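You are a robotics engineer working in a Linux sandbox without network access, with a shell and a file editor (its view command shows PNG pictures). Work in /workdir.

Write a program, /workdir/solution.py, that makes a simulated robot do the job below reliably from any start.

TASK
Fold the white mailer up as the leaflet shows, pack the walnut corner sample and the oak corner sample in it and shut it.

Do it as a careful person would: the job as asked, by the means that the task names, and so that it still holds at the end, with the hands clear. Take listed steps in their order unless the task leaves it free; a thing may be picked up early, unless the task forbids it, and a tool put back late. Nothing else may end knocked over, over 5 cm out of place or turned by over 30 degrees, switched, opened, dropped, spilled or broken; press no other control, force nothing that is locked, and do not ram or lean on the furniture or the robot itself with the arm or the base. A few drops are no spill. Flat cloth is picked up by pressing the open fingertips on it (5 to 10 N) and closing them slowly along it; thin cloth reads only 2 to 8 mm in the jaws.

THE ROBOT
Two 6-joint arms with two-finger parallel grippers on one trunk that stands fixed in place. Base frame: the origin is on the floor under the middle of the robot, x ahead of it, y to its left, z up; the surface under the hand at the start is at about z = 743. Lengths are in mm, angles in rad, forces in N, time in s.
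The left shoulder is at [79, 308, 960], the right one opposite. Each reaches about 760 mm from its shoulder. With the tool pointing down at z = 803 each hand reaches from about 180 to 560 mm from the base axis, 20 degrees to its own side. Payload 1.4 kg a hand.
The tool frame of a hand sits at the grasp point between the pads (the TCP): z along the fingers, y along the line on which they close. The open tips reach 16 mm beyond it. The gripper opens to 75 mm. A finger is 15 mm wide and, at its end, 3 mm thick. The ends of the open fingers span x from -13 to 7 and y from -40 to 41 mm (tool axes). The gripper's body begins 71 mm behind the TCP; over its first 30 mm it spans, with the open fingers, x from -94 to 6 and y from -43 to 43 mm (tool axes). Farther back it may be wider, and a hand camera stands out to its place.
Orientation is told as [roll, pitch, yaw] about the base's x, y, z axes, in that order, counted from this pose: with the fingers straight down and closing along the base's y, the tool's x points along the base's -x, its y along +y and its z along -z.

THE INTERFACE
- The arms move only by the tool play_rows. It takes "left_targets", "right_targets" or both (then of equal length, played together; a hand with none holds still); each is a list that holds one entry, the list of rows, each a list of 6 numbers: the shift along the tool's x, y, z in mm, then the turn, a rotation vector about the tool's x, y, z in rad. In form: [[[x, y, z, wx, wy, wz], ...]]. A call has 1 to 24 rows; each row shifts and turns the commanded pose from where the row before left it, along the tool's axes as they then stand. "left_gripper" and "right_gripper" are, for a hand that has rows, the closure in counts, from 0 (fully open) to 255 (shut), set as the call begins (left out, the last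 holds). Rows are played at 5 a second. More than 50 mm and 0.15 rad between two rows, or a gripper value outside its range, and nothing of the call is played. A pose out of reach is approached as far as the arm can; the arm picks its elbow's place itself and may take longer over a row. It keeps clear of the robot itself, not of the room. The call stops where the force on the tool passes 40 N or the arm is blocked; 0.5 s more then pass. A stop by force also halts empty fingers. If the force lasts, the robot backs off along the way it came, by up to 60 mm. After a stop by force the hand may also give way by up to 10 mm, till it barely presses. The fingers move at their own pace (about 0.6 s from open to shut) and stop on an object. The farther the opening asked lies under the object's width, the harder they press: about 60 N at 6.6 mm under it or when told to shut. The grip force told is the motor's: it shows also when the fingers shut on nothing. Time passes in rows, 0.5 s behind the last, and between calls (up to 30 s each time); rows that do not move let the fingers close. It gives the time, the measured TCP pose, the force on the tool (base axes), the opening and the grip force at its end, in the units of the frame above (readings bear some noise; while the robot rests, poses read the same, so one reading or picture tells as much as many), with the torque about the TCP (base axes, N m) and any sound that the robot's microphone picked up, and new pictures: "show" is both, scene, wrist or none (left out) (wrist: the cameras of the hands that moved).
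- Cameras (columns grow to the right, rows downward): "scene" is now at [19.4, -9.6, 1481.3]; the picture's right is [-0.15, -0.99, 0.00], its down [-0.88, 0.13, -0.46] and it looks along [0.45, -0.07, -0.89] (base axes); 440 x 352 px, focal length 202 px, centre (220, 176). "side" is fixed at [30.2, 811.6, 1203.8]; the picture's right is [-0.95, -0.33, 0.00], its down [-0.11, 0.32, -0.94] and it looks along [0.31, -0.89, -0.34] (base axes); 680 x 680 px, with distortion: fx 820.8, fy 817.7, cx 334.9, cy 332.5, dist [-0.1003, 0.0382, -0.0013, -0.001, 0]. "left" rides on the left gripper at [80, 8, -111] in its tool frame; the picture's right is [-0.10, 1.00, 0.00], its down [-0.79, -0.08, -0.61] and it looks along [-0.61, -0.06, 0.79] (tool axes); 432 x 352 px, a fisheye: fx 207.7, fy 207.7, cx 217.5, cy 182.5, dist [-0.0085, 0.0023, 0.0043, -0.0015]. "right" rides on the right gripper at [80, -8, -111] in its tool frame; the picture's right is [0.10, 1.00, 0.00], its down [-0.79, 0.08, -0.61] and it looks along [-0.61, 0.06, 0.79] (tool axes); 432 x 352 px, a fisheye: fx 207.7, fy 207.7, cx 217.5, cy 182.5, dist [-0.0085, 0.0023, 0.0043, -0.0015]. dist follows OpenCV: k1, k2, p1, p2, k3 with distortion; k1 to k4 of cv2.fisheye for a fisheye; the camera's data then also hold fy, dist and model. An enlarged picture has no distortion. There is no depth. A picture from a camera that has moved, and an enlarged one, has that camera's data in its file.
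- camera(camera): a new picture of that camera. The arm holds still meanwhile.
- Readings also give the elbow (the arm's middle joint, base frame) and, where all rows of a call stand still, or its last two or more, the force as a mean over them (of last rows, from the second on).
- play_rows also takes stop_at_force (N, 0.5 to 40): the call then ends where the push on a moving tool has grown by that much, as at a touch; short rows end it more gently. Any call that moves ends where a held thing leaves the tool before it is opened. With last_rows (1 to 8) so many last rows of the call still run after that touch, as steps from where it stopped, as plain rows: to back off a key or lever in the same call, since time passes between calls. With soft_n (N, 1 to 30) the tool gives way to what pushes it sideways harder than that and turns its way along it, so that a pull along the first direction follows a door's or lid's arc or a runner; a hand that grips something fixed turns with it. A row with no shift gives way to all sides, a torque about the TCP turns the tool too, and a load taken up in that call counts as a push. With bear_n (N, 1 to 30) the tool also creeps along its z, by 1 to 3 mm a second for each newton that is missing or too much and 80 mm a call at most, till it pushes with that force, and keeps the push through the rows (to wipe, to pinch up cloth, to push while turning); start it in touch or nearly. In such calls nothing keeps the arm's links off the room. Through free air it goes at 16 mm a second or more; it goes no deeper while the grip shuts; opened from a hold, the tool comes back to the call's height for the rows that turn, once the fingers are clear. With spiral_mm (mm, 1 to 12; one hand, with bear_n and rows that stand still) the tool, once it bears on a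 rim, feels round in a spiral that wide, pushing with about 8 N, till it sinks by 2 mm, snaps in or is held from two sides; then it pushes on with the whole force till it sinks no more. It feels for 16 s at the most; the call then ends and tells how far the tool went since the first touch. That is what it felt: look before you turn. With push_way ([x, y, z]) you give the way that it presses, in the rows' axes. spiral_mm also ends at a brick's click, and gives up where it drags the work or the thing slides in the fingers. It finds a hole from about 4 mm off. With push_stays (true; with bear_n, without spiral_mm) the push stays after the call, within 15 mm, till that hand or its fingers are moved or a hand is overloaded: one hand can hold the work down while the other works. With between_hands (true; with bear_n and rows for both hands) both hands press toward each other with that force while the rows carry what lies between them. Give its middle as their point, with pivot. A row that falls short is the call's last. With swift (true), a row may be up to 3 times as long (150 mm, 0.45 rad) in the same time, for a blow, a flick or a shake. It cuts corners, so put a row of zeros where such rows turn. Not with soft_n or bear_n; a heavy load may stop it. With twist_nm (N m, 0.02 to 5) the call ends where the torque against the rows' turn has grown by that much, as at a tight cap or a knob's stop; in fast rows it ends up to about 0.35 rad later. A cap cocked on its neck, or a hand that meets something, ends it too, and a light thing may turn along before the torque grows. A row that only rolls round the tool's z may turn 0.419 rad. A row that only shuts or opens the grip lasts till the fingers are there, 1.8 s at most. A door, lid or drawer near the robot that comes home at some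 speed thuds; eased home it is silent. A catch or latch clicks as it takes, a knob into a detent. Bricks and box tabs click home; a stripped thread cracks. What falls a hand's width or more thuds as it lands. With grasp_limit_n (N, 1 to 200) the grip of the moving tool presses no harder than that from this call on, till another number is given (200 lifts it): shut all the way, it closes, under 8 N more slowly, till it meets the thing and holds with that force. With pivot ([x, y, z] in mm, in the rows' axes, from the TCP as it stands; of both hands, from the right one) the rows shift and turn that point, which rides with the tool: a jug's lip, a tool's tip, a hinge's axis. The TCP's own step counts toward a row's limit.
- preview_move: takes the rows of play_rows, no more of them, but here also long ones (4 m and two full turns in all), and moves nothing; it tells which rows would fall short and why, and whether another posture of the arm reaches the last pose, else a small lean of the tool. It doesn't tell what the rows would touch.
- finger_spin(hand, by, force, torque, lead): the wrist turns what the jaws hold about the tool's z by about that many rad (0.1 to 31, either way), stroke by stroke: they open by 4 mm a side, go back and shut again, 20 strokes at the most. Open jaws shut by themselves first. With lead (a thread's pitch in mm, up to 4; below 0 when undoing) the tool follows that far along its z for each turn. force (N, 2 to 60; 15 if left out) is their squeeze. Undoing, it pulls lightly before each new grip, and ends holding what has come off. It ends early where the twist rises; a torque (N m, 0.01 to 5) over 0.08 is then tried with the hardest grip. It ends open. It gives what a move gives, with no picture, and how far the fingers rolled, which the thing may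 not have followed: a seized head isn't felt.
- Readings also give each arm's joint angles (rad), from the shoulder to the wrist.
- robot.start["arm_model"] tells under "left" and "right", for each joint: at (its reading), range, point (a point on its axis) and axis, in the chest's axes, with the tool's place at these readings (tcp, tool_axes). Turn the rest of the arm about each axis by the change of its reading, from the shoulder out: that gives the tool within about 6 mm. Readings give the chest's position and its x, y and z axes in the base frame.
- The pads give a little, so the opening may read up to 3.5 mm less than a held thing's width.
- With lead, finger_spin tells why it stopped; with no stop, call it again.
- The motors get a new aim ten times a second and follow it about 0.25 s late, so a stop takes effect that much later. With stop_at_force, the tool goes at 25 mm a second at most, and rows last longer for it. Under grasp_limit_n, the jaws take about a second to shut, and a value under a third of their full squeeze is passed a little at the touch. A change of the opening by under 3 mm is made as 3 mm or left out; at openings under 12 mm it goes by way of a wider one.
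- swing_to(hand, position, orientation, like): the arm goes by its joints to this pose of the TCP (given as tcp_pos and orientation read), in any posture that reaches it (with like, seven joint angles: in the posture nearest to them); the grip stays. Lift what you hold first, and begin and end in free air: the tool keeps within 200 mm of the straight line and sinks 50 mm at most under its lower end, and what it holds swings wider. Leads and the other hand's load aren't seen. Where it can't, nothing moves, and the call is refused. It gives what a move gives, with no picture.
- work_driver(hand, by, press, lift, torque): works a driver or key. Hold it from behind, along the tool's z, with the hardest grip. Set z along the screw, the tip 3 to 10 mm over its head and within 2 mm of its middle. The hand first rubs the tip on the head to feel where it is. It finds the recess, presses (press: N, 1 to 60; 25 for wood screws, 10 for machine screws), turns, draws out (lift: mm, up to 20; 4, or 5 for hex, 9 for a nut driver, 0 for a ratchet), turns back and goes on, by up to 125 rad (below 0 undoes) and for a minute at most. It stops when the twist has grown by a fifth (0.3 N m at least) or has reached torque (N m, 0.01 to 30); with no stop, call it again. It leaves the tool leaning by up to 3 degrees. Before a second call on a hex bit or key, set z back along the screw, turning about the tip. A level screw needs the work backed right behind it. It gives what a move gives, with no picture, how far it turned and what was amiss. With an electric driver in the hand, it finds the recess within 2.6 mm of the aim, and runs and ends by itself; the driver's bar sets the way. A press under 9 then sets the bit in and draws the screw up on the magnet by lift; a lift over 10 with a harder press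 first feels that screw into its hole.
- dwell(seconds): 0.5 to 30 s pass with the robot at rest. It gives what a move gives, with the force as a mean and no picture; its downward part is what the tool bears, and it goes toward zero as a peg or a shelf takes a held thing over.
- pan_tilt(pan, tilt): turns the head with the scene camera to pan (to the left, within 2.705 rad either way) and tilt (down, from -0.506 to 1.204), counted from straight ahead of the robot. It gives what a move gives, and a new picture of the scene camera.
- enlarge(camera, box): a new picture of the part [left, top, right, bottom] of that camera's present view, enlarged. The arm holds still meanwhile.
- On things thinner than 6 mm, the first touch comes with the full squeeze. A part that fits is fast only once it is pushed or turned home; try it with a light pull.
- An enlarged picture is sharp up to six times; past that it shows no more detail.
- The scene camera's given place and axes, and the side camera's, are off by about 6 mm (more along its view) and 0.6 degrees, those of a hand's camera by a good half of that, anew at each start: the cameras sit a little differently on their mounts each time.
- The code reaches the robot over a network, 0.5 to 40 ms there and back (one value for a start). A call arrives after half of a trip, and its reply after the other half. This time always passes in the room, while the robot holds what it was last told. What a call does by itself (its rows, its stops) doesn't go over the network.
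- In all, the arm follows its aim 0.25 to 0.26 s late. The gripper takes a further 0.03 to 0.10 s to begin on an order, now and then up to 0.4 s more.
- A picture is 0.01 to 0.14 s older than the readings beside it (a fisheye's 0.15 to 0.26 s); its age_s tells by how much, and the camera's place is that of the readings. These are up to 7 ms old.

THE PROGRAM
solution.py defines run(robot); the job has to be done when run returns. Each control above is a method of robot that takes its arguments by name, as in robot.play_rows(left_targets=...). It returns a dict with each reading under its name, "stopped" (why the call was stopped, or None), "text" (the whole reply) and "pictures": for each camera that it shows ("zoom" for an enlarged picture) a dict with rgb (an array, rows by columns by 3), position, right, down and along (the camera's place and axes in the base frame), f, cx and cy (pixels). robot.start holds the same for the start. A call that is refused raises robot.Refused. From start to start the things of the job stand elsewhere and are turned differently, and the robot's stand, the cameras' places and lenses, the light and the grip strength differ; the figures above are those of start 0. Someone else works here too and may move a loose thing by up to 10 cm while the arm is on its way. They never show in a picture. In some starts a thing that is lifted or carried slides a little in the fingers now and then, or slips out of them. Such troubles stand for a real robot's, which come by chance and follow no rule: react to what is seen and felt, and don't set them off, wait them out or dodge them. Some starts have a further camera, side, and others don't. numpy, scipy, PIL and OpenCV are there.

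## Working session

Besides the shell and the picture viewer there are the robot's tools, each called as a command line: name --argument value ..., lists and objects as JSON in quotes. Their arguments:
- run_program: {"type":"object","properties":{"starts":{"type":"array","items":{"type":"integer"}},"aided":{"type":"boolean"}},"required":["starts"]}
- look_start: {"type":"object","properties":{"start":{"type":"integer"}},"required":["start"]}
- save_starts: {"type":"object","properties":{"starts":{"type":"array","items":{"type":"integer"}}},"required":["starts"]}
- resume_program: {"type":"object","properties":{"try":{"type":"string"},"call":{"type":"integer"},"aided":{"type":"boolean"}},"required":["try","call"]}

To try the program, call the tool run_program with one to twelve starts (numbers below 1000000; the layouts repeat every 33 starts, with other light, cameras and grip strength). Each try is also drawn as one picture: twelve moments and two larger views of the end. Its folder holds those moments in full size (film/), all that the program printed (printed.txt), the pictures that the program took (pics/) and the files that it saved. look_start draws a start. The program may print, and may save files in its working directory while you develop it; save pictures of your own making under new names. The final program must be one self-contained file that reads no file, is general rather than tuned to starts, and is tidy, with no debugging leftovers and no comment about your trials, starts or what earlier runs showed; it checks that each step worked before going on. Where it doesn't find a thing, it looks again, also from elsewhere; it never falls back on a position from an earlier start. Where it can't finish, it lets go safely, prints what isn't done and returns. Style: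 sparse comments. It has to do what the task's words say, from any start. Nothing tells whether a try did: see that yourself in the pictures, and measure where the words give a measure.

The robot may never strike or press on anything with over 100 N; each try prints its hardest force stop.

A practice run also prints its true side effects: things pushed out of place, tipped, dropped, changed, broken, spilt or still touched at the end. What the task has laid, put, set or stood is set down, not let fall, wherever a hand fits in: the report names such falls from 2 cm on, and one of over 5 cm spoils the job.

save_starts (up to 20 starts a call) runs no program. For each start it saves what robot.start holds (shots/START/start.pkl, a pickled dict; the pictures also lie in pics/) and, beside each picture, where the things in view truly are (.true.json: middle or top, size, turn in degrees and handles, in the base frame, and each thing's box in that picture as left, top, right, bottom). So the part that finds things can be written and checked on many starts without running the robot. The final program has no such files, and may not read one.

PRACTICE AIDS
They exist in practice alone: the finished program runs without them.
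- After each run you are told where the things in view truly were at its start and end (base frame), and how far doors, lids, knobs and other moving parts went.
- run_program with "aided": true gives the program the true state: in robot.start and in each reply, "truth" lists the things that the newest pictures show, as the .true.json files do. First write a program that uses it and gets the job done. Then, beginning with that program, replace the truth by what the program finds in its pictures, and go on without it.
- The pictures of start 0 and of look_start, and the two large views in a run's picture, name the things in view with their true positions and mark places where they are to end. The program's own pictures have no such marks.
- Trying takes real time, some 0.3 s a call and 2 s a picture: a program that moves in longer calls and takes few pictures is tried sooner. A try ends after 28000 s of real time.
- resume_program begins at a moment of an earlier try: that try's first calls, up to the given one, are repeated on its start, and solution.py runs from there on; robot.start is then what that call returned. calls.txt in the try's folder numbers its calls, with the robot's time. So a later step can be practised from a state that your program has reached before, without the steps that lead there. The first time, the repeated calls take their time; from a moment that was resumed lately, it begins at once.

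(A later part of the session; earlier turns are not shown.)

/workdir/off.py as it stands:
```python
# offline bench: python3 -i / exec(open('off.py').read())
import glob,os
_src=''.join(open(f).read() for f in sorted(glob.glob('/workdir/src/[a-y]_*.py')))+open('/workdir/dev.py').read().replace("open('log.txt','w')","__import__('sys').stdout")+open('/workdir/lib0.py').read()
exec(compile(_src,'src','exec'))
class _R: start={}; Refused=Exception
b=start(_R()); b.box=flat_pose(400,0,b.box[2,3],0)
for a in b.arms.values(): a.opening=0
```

```bash
cd /workdir && cat src/f_cell.py && sed -n 1,62p src/a_kin.py | grep -v '^$' | head -50 && cat src/b_cam.py | grep -v '^$'
```

```text
def rest_pose(hand):
    return frame(tool_axes(20 * SIDE[hand], 12, 180 + 20 * SIDE[hand]), (260, 385 * SIDE[hand], 985))


class Bench(Hands):
    """The arms together with what the cameras have found."""

    def __init__(self, robot):
        super().__init__(robot)
        self.scene = robot.start['pictures']['scene']
        self.head_error = np.eye(4)
        self.box = None
        self.angles = {}

    @property
    def head(self):
        return camera_frame(self.scene) @ self.head_error

    def overview(self):
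        self.scene = self.robot.camera(camera='scene')['pictures']['scene']
        return self.scene

    def close_up(self, points, margin=8):
        uv = to_pixels(self.scene, apply(inverse(self.head), points))
        h, w = self.scene['rgb'].shape[:2]
        middle = (uv.min(0) + uv.max(0)) / 2
        size = vec(w, h) * np.clip(((np.ptp(uv, axis=0) + 2 * margin) / (w, h)).max(), 1 / 6, 1)
        corner = np.clip(middle - size / 2, 0, vec(w, h) - size)
        return self.robot.enlarge(camera='scene', box=[int(round(v)) for v in (*corner, *(corner + size))])['pictures']['zoom']

    def hand_view(self, hand):
        arm = self.arms[hand]
        pic = self.send({hand: [arm.command] * 3}, show='wrist')['pictures'][hand]
        if arm.mount is None:
            arm.mount = inverse(arm.raw) @ camera_frame(pic)
        return pic

    def rest(self, *hands):
        self.travel({hand: rest_pose(hand) for hand in hands or SIDE})

    def find_blank(self):
        """Finds the flat blank with the head camera; this also levels that camera and gives the board's height."""
        for look in ((0., 1.07), (0.3, 1.0), (-0.3, 1.0)):
            self.scene = self.take(self.robot.pan_tilt(pan=look[0], tilt=look[1]))['pictures']['scene']
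            self.robot.dwell(seconds=0.5)
            pose, share = match_blank(self.overview(), self.head, self.table)
            if share < 0.5:
                continue
            view, good = fit_rim([self.close_up(apply(pose, RIM))], inverse(self.head) @ pose, (16, 10, 5, 3))
            if good < 120:
                continue
            pose = self.head @ view
            parts = (RIM[:, 0] > 125, (RIM[:, 0] < 125) & (RIM[:, 1] > 0), (RIM[:, 0] < 125) & (RIM[:, 1] < 0))
            view, good = fit_rim([self.close_up(apply(pose, RIM[part]), 4) for part in parts], view, (5, 3, 3))
            pose = self.head @ view
            self.box = flat_pose(*pose[:3, 3], heading_of(pose))
            self.head_error = inverse(camera_frame(self.scene)) @ self.box @ inverse(view)
            self.table = self.box[2, 3] - HALF
            return
        raise Trouble('the flat mailer was not found')

    def calibration_poses(self, hand):
        s = SIDE[hand]
        middle = apply(self.box, (40, 0, 0))
        middle[0] = np.clip(middle[0], 350, 430)
        way = deg(np.arctan2(middle[1] - 300 * s, middle[0] - 60))
        for dx, dy, z, roll, lean, toward in (
                (0, 120, 130, 0, 0, 0), (20, 140, 70, 85, 25, 90), (40, 40, 90, 70, 30, -90),
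                (0, -60, 70, 60, 35, 180), (60, -20, 130, 0, 25, 180), (-40, -40, 70, 0, 0, 0),
                (-50, 20, 80, -60, 30, -90), (20, 0, 110, -85, 35, 150), (-20, 110, 70, -70, 10, 0),
                (50, 90, 80, -10, 30, 110)):
            T = frame(tool_axes(way + s * roll, lean, way + s * toward), middle + vec(dx, s * dy, z))
            if self.arms[hand].joints_for(T)[1] > 0.05:
                yield T

    def calibrate(self, hand):
        arm, views = self.arms[hand], []
        for T in list(self.calibration_poses(hand)):
            self.travel({hand: T}, openings={hand: 0})
            pic = self.hand_view(hand)
            view, good = fit_rim([pic], inverse(arm.camera) @ self.box, (30, 25, 15, 8, 4, 3)[2 * bool(views):])
            if good > 60:
                views.append((arm.links, self.box @ inverse(view)))
                if len(views) in (1, 3):
                    arm.calibrate(views)
        misses = arm.calibrate(views) if views else np.zeros(0)
        LOG('cal', hand, misses, arm.errors)
        self.rest(hand)
        return (misses < 3).sum() >= 6


import itertools
import cv2
import numpy as np
from scipy.optimize import least_squares
from scipy.spatial.transform import Rotation
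SIDE = {'left': 1, 'right': -1}
OTHER = {'left': 'right', 'right': 'left'}
EX, EY, EZ = np.eye(3)
DOWN = np.diag([-1., 1., -1.])
rad, deg = np.radians, np.degrees
class Trouble(Exception):
    pass
def vec(*a):
    return np.array(a, float)
def unit(v):
    return np.asarray(v, float) / np.linalg.norm(v)
def wrap(a):
    return (a + 180) % 360 - 180
def turn(v):
    return cv2.Rodrigues(np.asarray(v, float))[0]
def turn_vector(R):
    return Rotation.from_matrix(R).as_rotvec()
def frame(R=None, p=(0, 0, 0)):
    T = np.eye(4)
    if R is not None:
        T[:3, :3] = R
    T[:3, 3] = p
    return T
def inverse(T):
    return frame(T[:3, :3].T, -T[:3, :3].T @ T[:3, 3])
def apply(T, p):
    return np.asarray(p, float) @ T[:3, :3].T + T[:3, 3]
def about(point, axis, degrees):
    R = turn(np.asarray(axis, float) * rad(degrees))
    return frame(R, point - R @ point)
def shifted(T, d):
    return frame(T[:3, :3], T[:3, 3] + d)
def camera_frame(pic):
    R = np.array([pic['right'], pic['down'], pic['along']], float).T
    u, _, vt = np.linalg.svd(R)
    return frame(u @ vt, pic['position'])
def to_pixels(pic, P):
    """Points in the camera's axes to array coordinates (column, row)."""
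    P = np.asarray(P, float)
    if pic.get('model') == 'fisheye':
        r = np.maximum(np.hypot(P[..., 0], P[..., 1]), 1e-9)
        t = np.minimum(np.arctan2(r, P[..., 2]), 1.6)
        k = pic['dist']
        scale = t * (1 + k[0] * t ** 2 + k[1] * t ** 4 + k[2] * t ** 6 + k[3] * t ** 8) / r
    else:
        scale = 1 / np.maximum(P[..., 2], 1.)
    f = vec(pic['f'], pic.get('fy') or pic['f'])
    return P[..., :2] * scale[..., None] * f + vec(pic['cx'], pic['cy']) - 0.5
def to_rays(pic, uv):
    f = vec(pic['f'], pic.get('fy') or pic['f'])
    xy = (np.asarray(uv, float) + 0.5 - vec(pic['cx'], pic['cy'])) / f
    r = np.maximum(np.linalg.norm(xy, axis=-1, keepdims=True), 1e-9)
    t = np.arctan(r)
    if pic.get('model') == 'fisheye':
        k, t = pic['dist'], r
        for _ in range(5):
            t = r / (1 + k[0] * t ** 2 + k[1] * t ** 4 + k[2] * t ** 6 + k[3] * t ** 8)
    return np.concatenate([xy / r * np.sin(t), np.cos(t)], -1)
def sample(image, uv):
    uv = np.asarray(uv, np.float32)
    flat = uv.reshape(-1, 2)
    padded = np.zeros((-(-len(flat) // 1024) * 1024 or 1024, 2), np.float32)
    padded[:len(flat)] = flat
    out = cv2.remap(image, padded.reshape(-1, 1024, 2), None, cv2.INTER_LINEAR, borderMode=cv2.BORDER_REPLICATE)
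    return out.reshape((-1,) + image.shape[2:])[:len(flat)].reshape(uv.shape[:-1] + image.shape[2:])
```

```bash
cd /workdir && ls && ls src && wc -l src/*.py lib0.py dev.py off.py e.py && cat go.sh last.sh
```

```text
__pycache__
build.sh
cal.pkl
dev.py
dry.py
e.py
exp.py
exp1.py
go.sh
last.sh
lay.py
lib0.py
m2.png
mont.py
off.py
pics
runs
shots
solution.py
src
start0
t.py
t0.py
t1.py
t2.py
t3.py
t4.py
t5.py
t6.py
t7.py
t8.py
t9.py
a_kin.py
b_cam.py
c_box.py
d_see.py
e_arm.py
f_cell.py
  123 src/a_kin.py
   41 src/b_cam.py
   85 src/c_box.py
   99 src/d_see.py
  256 src/e_arm.py
   91 src/f_cell.py
  283 lib0.py
   70 dev.py
    7 off.py
   18 e.py
 1073 total
#!/bin/bash
cd /workdir; cat lib0.py e.py > exp.py; ./build.sh exp.py && python3 dry.py 2>&1 | tail -25
#!/bin/bash
# last.sh [run] [cols] : log + montage of snaps
cd /workdir; D=${1:-$(ls -d runs/*|tail -1)}; [ -d "$D" ] || D=$(ls -d runs/$1*|tail -1)
rm -f m.png; cat $D/log.txt | cut -c1-230 | tail -${N:-70}; ls $D/snap_*.jpg >/dev/null 2>&1 && python3 - $D ${2:-4} <<'P'
import sys,glob
from mont import mont
f=sorted(glob.glob(sys.argv[1]+'/snap_*.jpg'))[-16:]; mont(f,'m.png',int(sys.argv[2]),.75,['']*len(f))
P
```

```bash
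cd /workdir && cat src/a_kin.py src/c_box.py src/e_arm.py src/f_cell.py
```

```text
import itertools

import cv2
import numpy as np
from scipy.optimize import least_squares
from scipy.spatial.transform import Rotation

SIDE = {'left': 1, 'right': -1}
OTHER = {'left': 'right', 'right': 'left'}
EX, EY, EZ = np.eye(3)
DOWN = np.diag([-1., 1., -1.])
rad, deg = np.radians, np.degrees


class Trouble(Exception):
    pass


def vec(*a):
    return np.array(a, float)


def unit(v):
    return np.asarray(v, float) / np.linalg.norm(v)


def wrap(a):
    return (a + 180) % 360 - 180


def turn(v):
    return cv2.Rodrigues(np.asarray(v, float))[0]


def turn_vector(R):
    return Rotation.from_matrix(R).as_rotvec()


def frame(R=None, p=(0, 0, 0)):
    T = np.eye(4)
    if R is not None:
        T[:3, :3] = R
    T[:3, 3] = p
    return T


def inverse(T):
    return frame(T[:3, :3].T, -T[:3, :3].T @ T[:3, 3])


def apply(T, p):
    return np.asarray(p, float) @ T[:3, :3].T + T[:3, 3]


def about(point, axis, degrees):
    R = turn(np.asarray(axis, float) * rad(degrees))
    return frame(R, point - R @ point)


def shifted(T, d):
    return frame(T[:3, :3], T[:3, 3] + d)


# Joints: azimuth, shoulder, elbow, wrist pitch, wrist yaw, roll.
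LINKS = (264.0, 252.24, 74.0)
WRIST = vec(-44, 0, -166.3)
LOW = vec(-2.58, -1.535, 0.035, -1.535, -1.535, -2.059)
HIGH = vec(2.58, 2.059, 3.054, 1.535, 1.535, 2.059)


def joints_from_reading(hand, q):
    s = SIDE[hand]
    return vec(-s * q[0], q[1], q[3], q[4], s * (q[5] - np.pi / 2), -s * q[6])


def chain(hand, j):
    """Tool frame, a point on each joint's axis, and the axes."""
    out = vec(np.cos(j[0]), np.sin(j[0]), 0)
    across = vec(-out[1], out[0], 0)
    points = [vec(60, 300 * SIDE[hand], 960)]
    points.append(points[0] + 20 * out)
    pitch = j[1] + j[2] + j[3]
    for length, a in zip(LINKS, (j[1], j[1] + j[2] - 0.2401, pitch)):
        points.append(points[-1] + length * (np.sin(a) * out + np.cos(a) * EZ))
    points.append(points[-1])
    R5 = turn(j[0] * EZ) @ turn(pitch * EY)
    R = R5 @ turn(-j[4] * EX) @ turn(j[5] * EZ)
    axes = np.array([EZ, across, across, across, -R5[:, 0], R[:, 2]])
    return frame(R, points[-1] - R @ WRIST), np.array(points), axes


def forward(hand, j):
    return chain(hand, j)[0]


def solve_joints(hand, T):
    """Joints for a tool frame and their margin (rad) to the limits; below 0 it is out of reach."""
    w = apply(T, WRIST) - vec(60, 300 * SIDE[hand], 960)
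    azimuth = np.arctan2(w[1], w[0])
    R = turn(-azimuth * EZ) @ T[:3, :3]
    yaw = np.arcsin(np.clip(R[1, 2], -1, 1))
    pitch = np.arctan2(R[0, 2], R[2, 2]) % (2 * np.pi)
    roll = np.arctan2(R[1, 0], R[1, 1])
    r = np.hypot(w[0], w[1]) - 20 - LINKS[2] * np.sin(pitch)
    z = w[2] - LINKS[2] * np.cos(pitch)
    c = (r * r + z * z - LINKS[0] ** 2 - LINKS[1] ** 2) / (2 * LINKS[0] * LINKS[1])
    bend = np.arccos(np.clip(c, -1, 1))
    shoulder = np.arctan2(r, z) - np.arctan2(LINKS[1] * np.sin(bend), LINKS[0] + LINKS[1] * np.cos(bend))
    j = vec(azimuth, shoulder, bend + 0.2401, pitch - shoulder - bend - 0.2401, yaw, roll)
    return j, min((j - LOW).min(), (HIGH - j).min(), 0.97 - c)


def tool_axes(heading, lean=0., toward=0.):
    """Fingers down, body toward `heading`; then the wrist is leant by `lean` toward `toward` (degrees)."""
    axis = vec(-np.sin(rad(toward)), np.cos(rad(toward)), 0)
    return turn(axis * rad(lean)) @ turn(EZ * rad(heading)) @ DOWN


def blend(A, B, t, point):
    R = A[:3, :3] @ turn(t * turn_vector(A[:3, :3].T @ B[:3, :3]))
    return frame(R, (1 - t) * apply(A, point) + t * apply(B, point) - R @ point)


# The mailer's cutting pattern (mm): x runs from the front wall to the lid, y to the left.
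HALF = 1.5
WALL_X, WALL_Y, HEIGHT = 66.5, 108.2, 63.
EAR_Y, TOP_Y, INNER_Y, END_Y = 105., 171.4, 178.1, 240.
LID_X, TUCK_X, END_X, WING_Y = 129.5, 259., 315., 97.


def both_sides(points):
    return points + [(x, -y) for x, y in points[::-1]]


def cutting_pattern():
    """name: (parent, point on the crease, axis of the fold, outline)."""
    panels = {
        'base': (None, (0, 0), EX, both_sides([(-WALL_X, WALL_Y), (WALL_X, WALL_Y)])),
        'front': ('base', (-WALL_X, 0), EY,
                  both_sides([(-119.3, 3.5), (-123, 9), (-129.7, 11), (-129.7, 105.5), (-WALL_X, 105.5)])),
        'back': ('base', (WALL_X, 0), -EY, both_sides([(WALL_X, 105.5), (LID_X, 105.5)])),
        'lid': ('back', (LID_X, 0), -EY, both_sides([(LID_X, 97.8), (TUCK_X, 97.8)])),
        'tuck': ('lid', (TUCK_X, 0), -EY,
                 both_sides([(TUCK_X, 92.6), (293, 92.6), (304, 89.7), (312, 81.5), (END_X, 70)]))}
    for name, s in SIDE.items():
        def add(key, parent, y, outline):
            points = [(a, s * b) for a, b in outline]
            panels[f'{name} {key}'] = (parent, (0, s * y), s * EX, points[::s])
        ear = [(70, EAR_Y), (70, 164.3), (73.7, 168), (112, 168), (125, 142.7), (127.3, EAR_Y)]
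        add('front ear', 'front', EAR_Y, [(-x, y) for x, y in ear[::-1]])
        add('back ear', 'back', EAR_Y, ear)
        add('outer', 'base', WALL_Y, [(-68, WALL_Y), (-68, TOP_Y), (68, TOP_Y), (68, WALL_Y)])
        add('top', f'{name} outer', TOP_Y, [(-63.6, TOP_Y), (-63.6, INNER_Y), (63.6, INNER_Y), (63.6, TOP_Y)])
        add('inner', f'{name} top', INNER_Y,
            [(-63.5, INNER_Y), (-61, END_Y), (-48, END_Y), (-46, 242.7), (-24, 242.7), (-22, END_Y),
             (22, END_Y), (24, 242.7), (46, 242.7), (48, END_Y), (61, END_Y), (63.5, INNER_Y)])
        add('wing', 'lid', WING_Y, [(132, WING_Y), (133.3, 106), (138, 115.2), (146, 124.7), (160, 136),
                                    (186, 151.3), (233, 151.3), (252, WING_Y)])
    return {k: (parent, vec(*point, 0), axis, np.array([(x, y, 0.) for x, y in outline]))
            for k, (parent, point, axis, outline) in panels.items()}


PANELS = cutting_pattern()


def inside(outline, xy):
    hit = np.zeros(len(xy), bool)
    for a, b in zip(outline, np.roll(outline, -1, 0)):
        if a[1] != b[1]:
            crossing = a[0] + (xy[:, 1] - a[1]) * (b[0] - a[0]) / (b[1] - a[1])
            hit ^= ((a[1] > xy[:, 1]) != (b[1] > xy[:, 1])) & (xy[:, 0] < crossing)
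    return hit


def edge_samples(step=6.):
    """Points along all panel edges: panel, point, outward normal, and whether the flat blank ends there."""
    names, points, normals = [], [], []
    for name, (_, _, _, outline) in PANELS.items():
        for a, b in zip(outline, np.roll(outline, -1, 0)):
            n = int(np.linalg.norm(b - a) / step) if np.linalg.norm(b - a) > 9 else 0
            for t in (np.arange(n) + 0.5) / max(n, 1):
                names.append(name)
                points.append(a + t * (b - a))
                normals.append(np.cross(EZ, unit(b - a)))
    points, normals = np.array(points), np.array(normals)
    covered = np.any([inside(p[3], points + 6 * normals) for p in PANELS.values()], 0)
    return np.array(names), points, normals, ~covered


EDGE_PANEL, EDGE_POINT, EDGE_NORMAL, EDGE_IS_RIM = edge_samples()
RIM, RIM_NORMAL = EDGE_POINT[EDGE_IS_RIM] + HALF * EZ, EDGE_NORMAL[EDGE_IS_RIM]


def panel_frames(pose, angles):
    frames = {None: pose}
    for name, (parent, point, axis, _) in PANELS.items():
        frames[name] = frames[parent] @ about(point, axis, angles.get(name, 0.))
    return frames


def flat_pose(x, y, z, heading):
    return frame(turn(EZ * rad(heading)), (x, y, z))


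def heading_of(T):
    return deg(np.arctan2(T[1, 0], T[0, 0]))


STICTION = vec(5.5, 24, 15, 12, 14, 12) / 1000
BACKLASH = vec(2.9, 1.5, 0.7, 1.6, 2.1, 1.5) / 1000
SAG = vec(0, 0, 0, 3.5, 2, 0) / 1000
STIFFNESS = vec(80, 80, 80, 10, 10, 10) * 1000
# Spread of the base's shift and turn, the joints' zeros, and the camera's shift and turn (mm, mrad).
SPREAD = vec(15, 15, 15, 12, 12, 12, 10, 15, 15, 60, 60, 60, 3, 3, 3, 5, 5, 5)
TIP = vec(0, 0, 16)
NO_PUSH = np.zeros(3)
SLAB = (vec(-200, -470, 822), vec(160, 470, 895))


def slab_distance(points):
    return np.linalg.norm(np.maximum(0, np.maximum(SLAB[0] - points, points - SLAB[1])), axis=-1)


def gap(a, b):
    """Least distance between two sets of balls."""
    return (np.linalg.norm(a[:, None, :3] - b[None, :, :3], axis=2) - a[:, None, 3] - b[None, :, 3]).min()


class Arm:
    """One arm: its readings, its calibration and the aim that it was last given."""

    def __init__(self, hand, reading):
        self.hand = hand
        self.errors = np.zeros(18)
        self.command = self.pose_in(reading)
        self.mount = None
        self.read(reading)
        self.aim, self.lead, self.push = self.joints.copy(), np.zeros(6), NO_PUSH
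        self.point, self.way, self.friction = TIP, np.zeros(6), np.array([STICTION, STICTION])

    def pose_in(self, reading):
        R = Rotation.from_euler('xyz', reading[self.hand + '_orientation']).as_matrix() @ DOWN
        return frame(R, reading[self.hand + '_tcp_pos'])

    def read(self, reading):
        self.raw = self.pose_in(reading)
        self.joints = solve_joints(self.hand, self.raw)[0]
        self.opening = reading[self.hand + '_opening']
        self.force = vec(*reading[self.hand + '_force'])
        self.lag = solve_joints(self.hand, self.command)[0] - self.joints
        self.links = self.joints - BACKLASH * np.clip(1.5 * self.lag / STICTION, -1, 1)

    def base(self, errors):
        shoulder = vec(60, 300 * SIDE[self.hand], 960)
        return nudge(frame(None, shoulder), errors[:6]) @ frame(None, -shoulder)

    def sag(self, j):
        T, points, axes = chain(self.hand, j)
        lever = np.sum(np.cross(apply(T, (-44, 0, -110)) - points, -EZ) * axes, 1)
        return SAG * np.tanh(lever / 15)

    def pose_at(self, j, errors=None):
        errors = self.errors if errors is None else errors
        return self.base(errors) @ forward(self.hand, j + errors[6:12] / 1000 + self.sag(j))

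    def joints_for(self, T):
        j, margin = solve_joints(self.hand, inverse(self.base(self.errors)) @ T)
        j = j - self.errors[6:12] / 1000
        j = j - self.sag(j)
        stretch = 0.97 - np.cos(j[2] - 0.2401) if margin > -0.03 or j[2] > 0.3 else margin
        return j, min((j - LOW).min(), (HIGH - j).min(), stretch)

    @property
    def pose(self):
        return self.pose_at(self.links)

    @property
    def goal(self):
        return self.pose_at(self.aim)

    @property
    def camera(self):
        return nudge(self.pose @ self.mount, self.errors[12:])

    def balls(self, T, opening=None):
        """The hand without its fingertips and the forearm, as rows of x, y, z and radius."""
        wide = max(33., (self.opening if opening is None else opening) / 2 + 12)
        hand = [(x, y, -76, 12) for x in (-6, -44, -82) for y in (-wide, 0, wide)]
        hand += [(-44, 0, -120, 34), (-44, 0, -166, 38), (40, 0, -115, 8), (87, 0, -115, 20)]
        hand = np.array(hand, float)
        _, joints, axes = chain(self.hand, self.joints_for(T)[0] + self.errors[6:12] / 1000)
        arm = [joints[4] + 58 * axes[4]] + [joints[3] + t * (joints[2] - joints[3]) for t in np.linspace(0, 1, 6)]
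        return np.r_[np.c_[apply(T, hand[:, :3]), hand[:, 3]], np.c_[apply(self.base(self.errors), arm), [38] * 7]]

    def calibrate(self, views):
        """views: link angles with the camera pose that was seen there. Returns each view's miss in mm."""
        def misses(errors):
            out = []
            for j, camera in views:
                T = self.pose_at(j, errors)
                D = inverse(T) @ camera @ inverse(nudge(self.mount, errors[12:]))
                out.append(np.r_[D[:3, 3], 200 * turn_vector(D[:3, :3])])
            return np.array(out)
        for loss in ('soft_l1', 'cauchy'):
            self.errors = least_squares(lambda e: np.r_[misses(e).ravel() / 0.7, e / SPREAD], self.errors,
                                        loss=loss, f_scale=3, x_scale=SPREAD, max_nfev=20).x
        return np.linalg.norm(misses(self.errors), axis=1)

    def commanded(self):
        """The pose to ask for so that the soft joints reach the aim and give the push."""
        T, points, axes = chain(self.hand, self.aim)
        torque = np.cross(axes, apply(T, self.point) - points) @ self.push
        return forward(self.hand, np.clip(self.aim + self.lead + torque / STIFFNESS, LOW + 0.005, HIGH - 0.005))

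    def sliding_lag(self, way):
        return np.where(way > 0, self.friction[0], -self.friction[1])

    def step_to(self, T, push):
        j = self.joints_for(T)[0]
        d = j - self.aim
        full = self.sliding_lag(d) + np.sign(d) * BACKLASH
        self.lead += (full - self.lead) * np.minimum(np.abs(d) / 0.003, 1)
        self.aim, self.push = j, push
        self.way = np.where(np.abs(d) > 0.003, np.sign(d), 0)
        return self.commanded()

    def learn_friction(self):
        for row, way in enumerate((1, -1)):
            seen = np.clip(way * self.lag, 0.2 * STICTION, 1.7 * STICTION)
            self.friction[row] += 0.4 * (seen - self.friction[row]) * (self.way == way)

    def trim(self):
        """Moves the few joints that bring the fingertip home best, and lets the others stick."""
        T, points, axes = chain(self.hand, self.joints)
        J = np.cross(axes, apply(T, TIP) - points).T
        miss = apply(self.goal, TIP) - apply(self.pose, TIP)
        options = []
        for n in (1, 2, 3):
            for used in map(list, itertools.combinations(range(5), n)):
                d = np.zeros(6)
                d[used] = np.linalg.solve(J[:, used].T @ J[:, used] + 900 * np.eye(n), J[:, used].T @ miss)
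                doubt = np.where(d * self.way > 0, 0.002, 0.003)[used] * np.linalg.norm(J[:, used], axis=0)
                skew = 60 * axes.T @ (self.links + d - self.aim)
                options.append((np.sum((J @ d - miss) ** 2) + np.sum(doubt ** 2) + np.sum(skew ** 2), d))
        d = min(options, key=lambda o: o[0])[1]
        lag = np.sign(d) * np.maximum(np.abs(self.sliding_lag(d)), np.minimum(np.sign(d) * self.lag, 2 * STICTION))
        self.lead, self.way = self.joints + d + lag - self.aim, np.sign(d)
        return self.commanded()


class Hands:
    """Moves both arms along paths of true tool poses."""

    def __init__(self, robot):
        self.robot = robot
        self.arms = {hand: Arm(hand, robot.start) for hand in SIDE}
        self.heard = ''
        self.table = 750.

    def room(self, hand, T, opening=None):
        """How far (about mm) a pose is from the joints' limits, the robot's body and the board."""
        arm = self.arms[hand]
        balls = arm.balls(T, opening)
        return min(200 * arm.joints_for(T)[1], (slab_distance(balls[:, :3]) - balls[:, 3]).min(),
                   (balls[:, 2] - balls[:, 3]).min() - self.table)

    def take(self, reply):
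        if 'left_tcp_pos' in reply:
            for arm in self.arms.values():
                arm.read(reply)
        self.heard += ' '.join(line for line in reply['text'].split('\n') if 'click' in line or 'thud' in line)
        return reply

    def send(self, poses, openings=None, **options):
        rows = {hand: [] for hand in poses}
        ends = {hand: [self.arms[hand].command] for hand in poses}
        for group in zip(*poses.values()):
            starts = [ends[hand][-1] for hand in poses]
            steps = [inverse(A) @ B for A, B in zip(starts, group)]
            n = 1 + int(max(max(np.linalg.norm(D[:3, 3]) / 48, np.linalg.norm(turn_vector(D[:3, :3])) / 0.145)
                            for D in steps))
            for hand, A, B in zip(poses, starts, group):
                for i in range(1, n + 1):
                    T = blend(A, B, i / n, np.zeros(3))
                    D = inverse(ends[hand][-1]) @ T
                    rows[hand].append([*map(float, D[:3, 3]), *map(float, turn_vector(D[:3, :3]))])
                    ends[hand].append(T)
        for hand, mm in (openings or {}).items():
            options[hand + '_gripper'] = int(np.clip(round(255 * (1 - mm / 75)), 0, 255))
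        count = len(next(iter(rows.values())))
        for k in range(0, count, 24):
            reply = self.robot.play_rows(**{hand + '_targets': [r[k:k + 24]] for hand, r in rows.items()}, **options)
            for hand in poses:
                arm = self.arms[hand]
                arm.command = arm.pose_in(reply) if reply['stopped'] else ends[hand][min(k + 24, count)]
            self.take(reply)
            if reply['stopped'] or 'out of reach' in reply['text']:
                for hand in poses:
                    arm = self.arms[hand]
                    arm.aim, arm.lead, arm.push = arm.joints.copy(), np.zeros(6), NO_PUSH
                raise Trouble('a move was cut short')
        return reply

    def move(self, paths, speed=60., pushes=None, openings=None, **options):
        """paths: for each hand a pose or equally many poses. pushes: the force to reach, at the end or at each pose."""
        pushes = pushes or {}
        paths = {h: [self.arms[h].goal] + (list(p) if np.ndim(p) == 3 else [p]) for h, p in paths.items()}
        count = max([2] + [len(p) for p in paths.values()])
        for hand in {**(openings or {}), **pushes}:
            paths.setdefault(hand, [self.arms[hand].goal] * count)
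        marks = []
        for k in range(count - 1):
            steps = [inverse(p[k]) @ p[k + 1] for p in paths.values()]
            span = max(max(np.linalg.norm(apply(D, TIP) - TIP), 130 * np.linalg.norm(turn_vector(D[:3, :3])))
                       for D in steps)
            n = max(int(np.ceil(span / (speed / 5) - 0.01)), 3 if pushes and count == 2 else 1)
            marks += [(k, (i + 1) / n) for i in range(n)]
        fine = {hand: [blend(p[k], p[k + 1], t, TIP) for k, t in marks] for hand, p in paths.items()}
        for hand, path in fine.items():
            if min(self.room(hand, T) for T in path) < min(-4, self.room(hand, paths[hand][0]) - 4):
                raise Trouble(f'a pose is out of the {hand} hand\'s reach')
        poses = {}
        for hand, path in fine.items():
            arm = self.arms[hand]
            push = np.asarray(pushes.get(hand, arm.push), float)
            push = np.r_[[arm.push], push] if push.ndim == 2 else np.linspace(arm.push, push, count)
            poses[hand] = [arm.step_to(T, (1 - t) * push[k] + t * push[k + 1]) for T, (k, t) in zip(path, marks)]
        return self.send(poses, openings, **options)

    def settle(self, *hands, within=1.5, tries=4):
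        """In free air: brings the fingertips to their aim."""
        self.send({h: [self.arms[h].command] for h in hands})
        for _ in range(tries):
            for h in hands:
                self.arms[h].learn_friction()
            hands = [h for h in hands if self.miss(h) > within]
            if not hands:
                break
            self.send({h: [self.arms[h].trim()] * 2 for h in hands})

    def miss(self, hand):
        arm = self.arms[hand]
        return np.linalg.norm(apply(arm.pose, TIP) - apply(arm.goal, TIP))

    def grip(self, openings, **options):
        return self.send({h: [self.arms[h].command] * 2 for h in openings}, openings, **options)

    def travel(self, goals, over=0., speed=200., **options):
        """Through free air: up to the height `over`, across with the joints turning evenly, and down."""
        paths = {}
        for hand, B in goals.items():
            arm = self.arms[hand]
            A = arm.goal
            A1, B1 = (shifted(T, EZ * max(0., over - T[2, 3])) for T in (A, B))
            ja, jb = arm.joints_for(A1)[0], arm.joints_for(B1)[0]
            across = []
            for t in np.linspace(0, 1, 7):
                T = arm.pose_at(ja + t * (jb - ja))
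                straight = frame(T[:3, :3], (1 - t) * A1[:3, 3] + t * B1[:3, 3])
                across.append(straight if arm.joints_for(straight)[1] > 0 else T)
            paths[hand] = across + [B]
        return self.move(paths, speed, **options)


def rest_pose(hand):
    return frame(tool_axes(20 * SIDE[hand], 12, 180 + 20 * SIDE[hand]), (260, 385 * SIDE[hand], 985))


class Bench(Hands):
    """The arms together with what the cameras have found."""

    def __init__(self, robot):
        super().__init__(robot)
        self.scene = robot.start['pictures']['scene']
        self.head_error = np.eye(4)
        self.box = None
        self.angles = {}

    @property
    def head(self):
        return camera_frame(self.scene) @ self.head_error

    def overview(self):
        self.scene = self.robot.camera(camera='scene')['pictures']['scene']
        return self.scene

    def close_up(self, points, margin=8):
        uv = to_pixels(self.scene, apply(inverse(self.head), points))
        h, w = self.scene['rgb'].shape[:2]
        middle = (uv.min(0) + uv.max(0)) / 2
        size = vec(w, h) * np.clip(((np.ptp(uv, axis=0) + 2 * margin) / (w, h)).max(), 1 / 6, 1)
        corner = np.clip(middle - size / 2, 0, vec(w, h) - size)
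        return self.robot.enlarge(camera='scene', box=[int(round(v)) for v in (*corner, *(corner + size))])['pictures']['zoom']

    def hand_view(self, hand):
        arm = self.arms[hand]
        pic = self.send({hand: [arm.command] * 3}, show='wrist')['pictures'][hand]
        if arm.mount is None:
            arm.mount = inverse(arm.raw) @ camera_frame(pic)
        return pic

    def rest(self, *hands):
        self.travel({hand: rest_pose(hand) for hand in hands or SIDE})

    def find_blank(self):
        """Finds the flat blank with the head camera; this also levels that camera and gives the board's height."""
        for look in ((0., 1.07), (0.3, 1.0), (-0.3, 1.0)):
            self.scene = self.take(self.robot.pan_tilt(pan=look[0], tilt=look[1]))['pictures']['scene']
            self.robot.dwell(seconds=0.5)
            pose, share = match_blank(self.overview(), self.head, self.table)
            if share < 0.5:
                continue
            view, good = fit_rim([self.close_up(apply(pose, RIM))], inverse(self.head) @ pose, (16, 10, 5, 3))
            if good < 120:
                continue
            pose = self.head @ view
            parts = (RIM[:, 0] > 125, (RIM[:, 0] < 125) & (RIM[:, 1] > 0), (RIM[:, 0] < 125) & (RIM[:, 1] < 0))
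            view, good = fit_rim([self.close_up(apply(pose, RIM[part]), 4) for part in parts], view, (5, 3, 3))
            pose = self.head @ view
            self.box = flat_pose(*pose[:3, 3], heading_of(pose))
            self.head_error = inverse(camera_frame(self.scene)) @ self.box @ inverse(view)
            self.table = self.box[2, 3] - HALF
            return
        raise Trouble('the flat mailer was not found')

    def calibration_poses(self, hand):
        s = SIDE[hand]
        middle = apply(self.box, (40, 0, 0))
        middle[0] = np.clip(middle[0], 350, 430)
        way = deg(np.arctan2(middle[1] - 300 * s, middle[0] - 60))
        for dx, dy, z, roll, lean, toward in (
                (0, 120, 130, 0, 0, 0), (20, 140, 70, 85, 25, 90), (40, 40, 90, 70, 30, -90),
                (0, -60, 70, 60, 35, 180), (60, -20, 130, 0, 25, 180), (-40, -40, 70, 0, 0, 0),
                (-50, 20, 80, -60, 30, -90), (20, 0, 110, -85, 35, 150), (-20, 110, 70, -70, 10, 0),
                (50, 90, 80, -10, 30, 110)):
            T = frame(tool_axes(way + s * roll, lean, way + s * toward), middle + vec(dx, s * dy, z))
            if self.arms[hand].joints_for(T)[1] > 0.05:
                yield T

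    def calibrate(self, hand):
        arm, views = self.arms[hand], []
        for T in list(self.calibration_poses(hand)):
            self.travel({hand: T}, openings={hand: 0})
            pic = self.hand_view(hand)
            view, good = fit_rim([pic], inverse(arm.camera) @ self.box, (30, 25, 15, 8, 4, 3)[2 * bool(views):])
            if good > 60:
                views.append((arm.links, self.box @ inverse(view)))
                if len(views) in (1, 3):
                    arm.calibrate(views)
        misses = arm.calibrate(views) if views else np.zeros(0)
        LOG('cal', hand, misses, arm.errors)
        self.rest(hand)
        return (misses < 3).sum() >= 6
```

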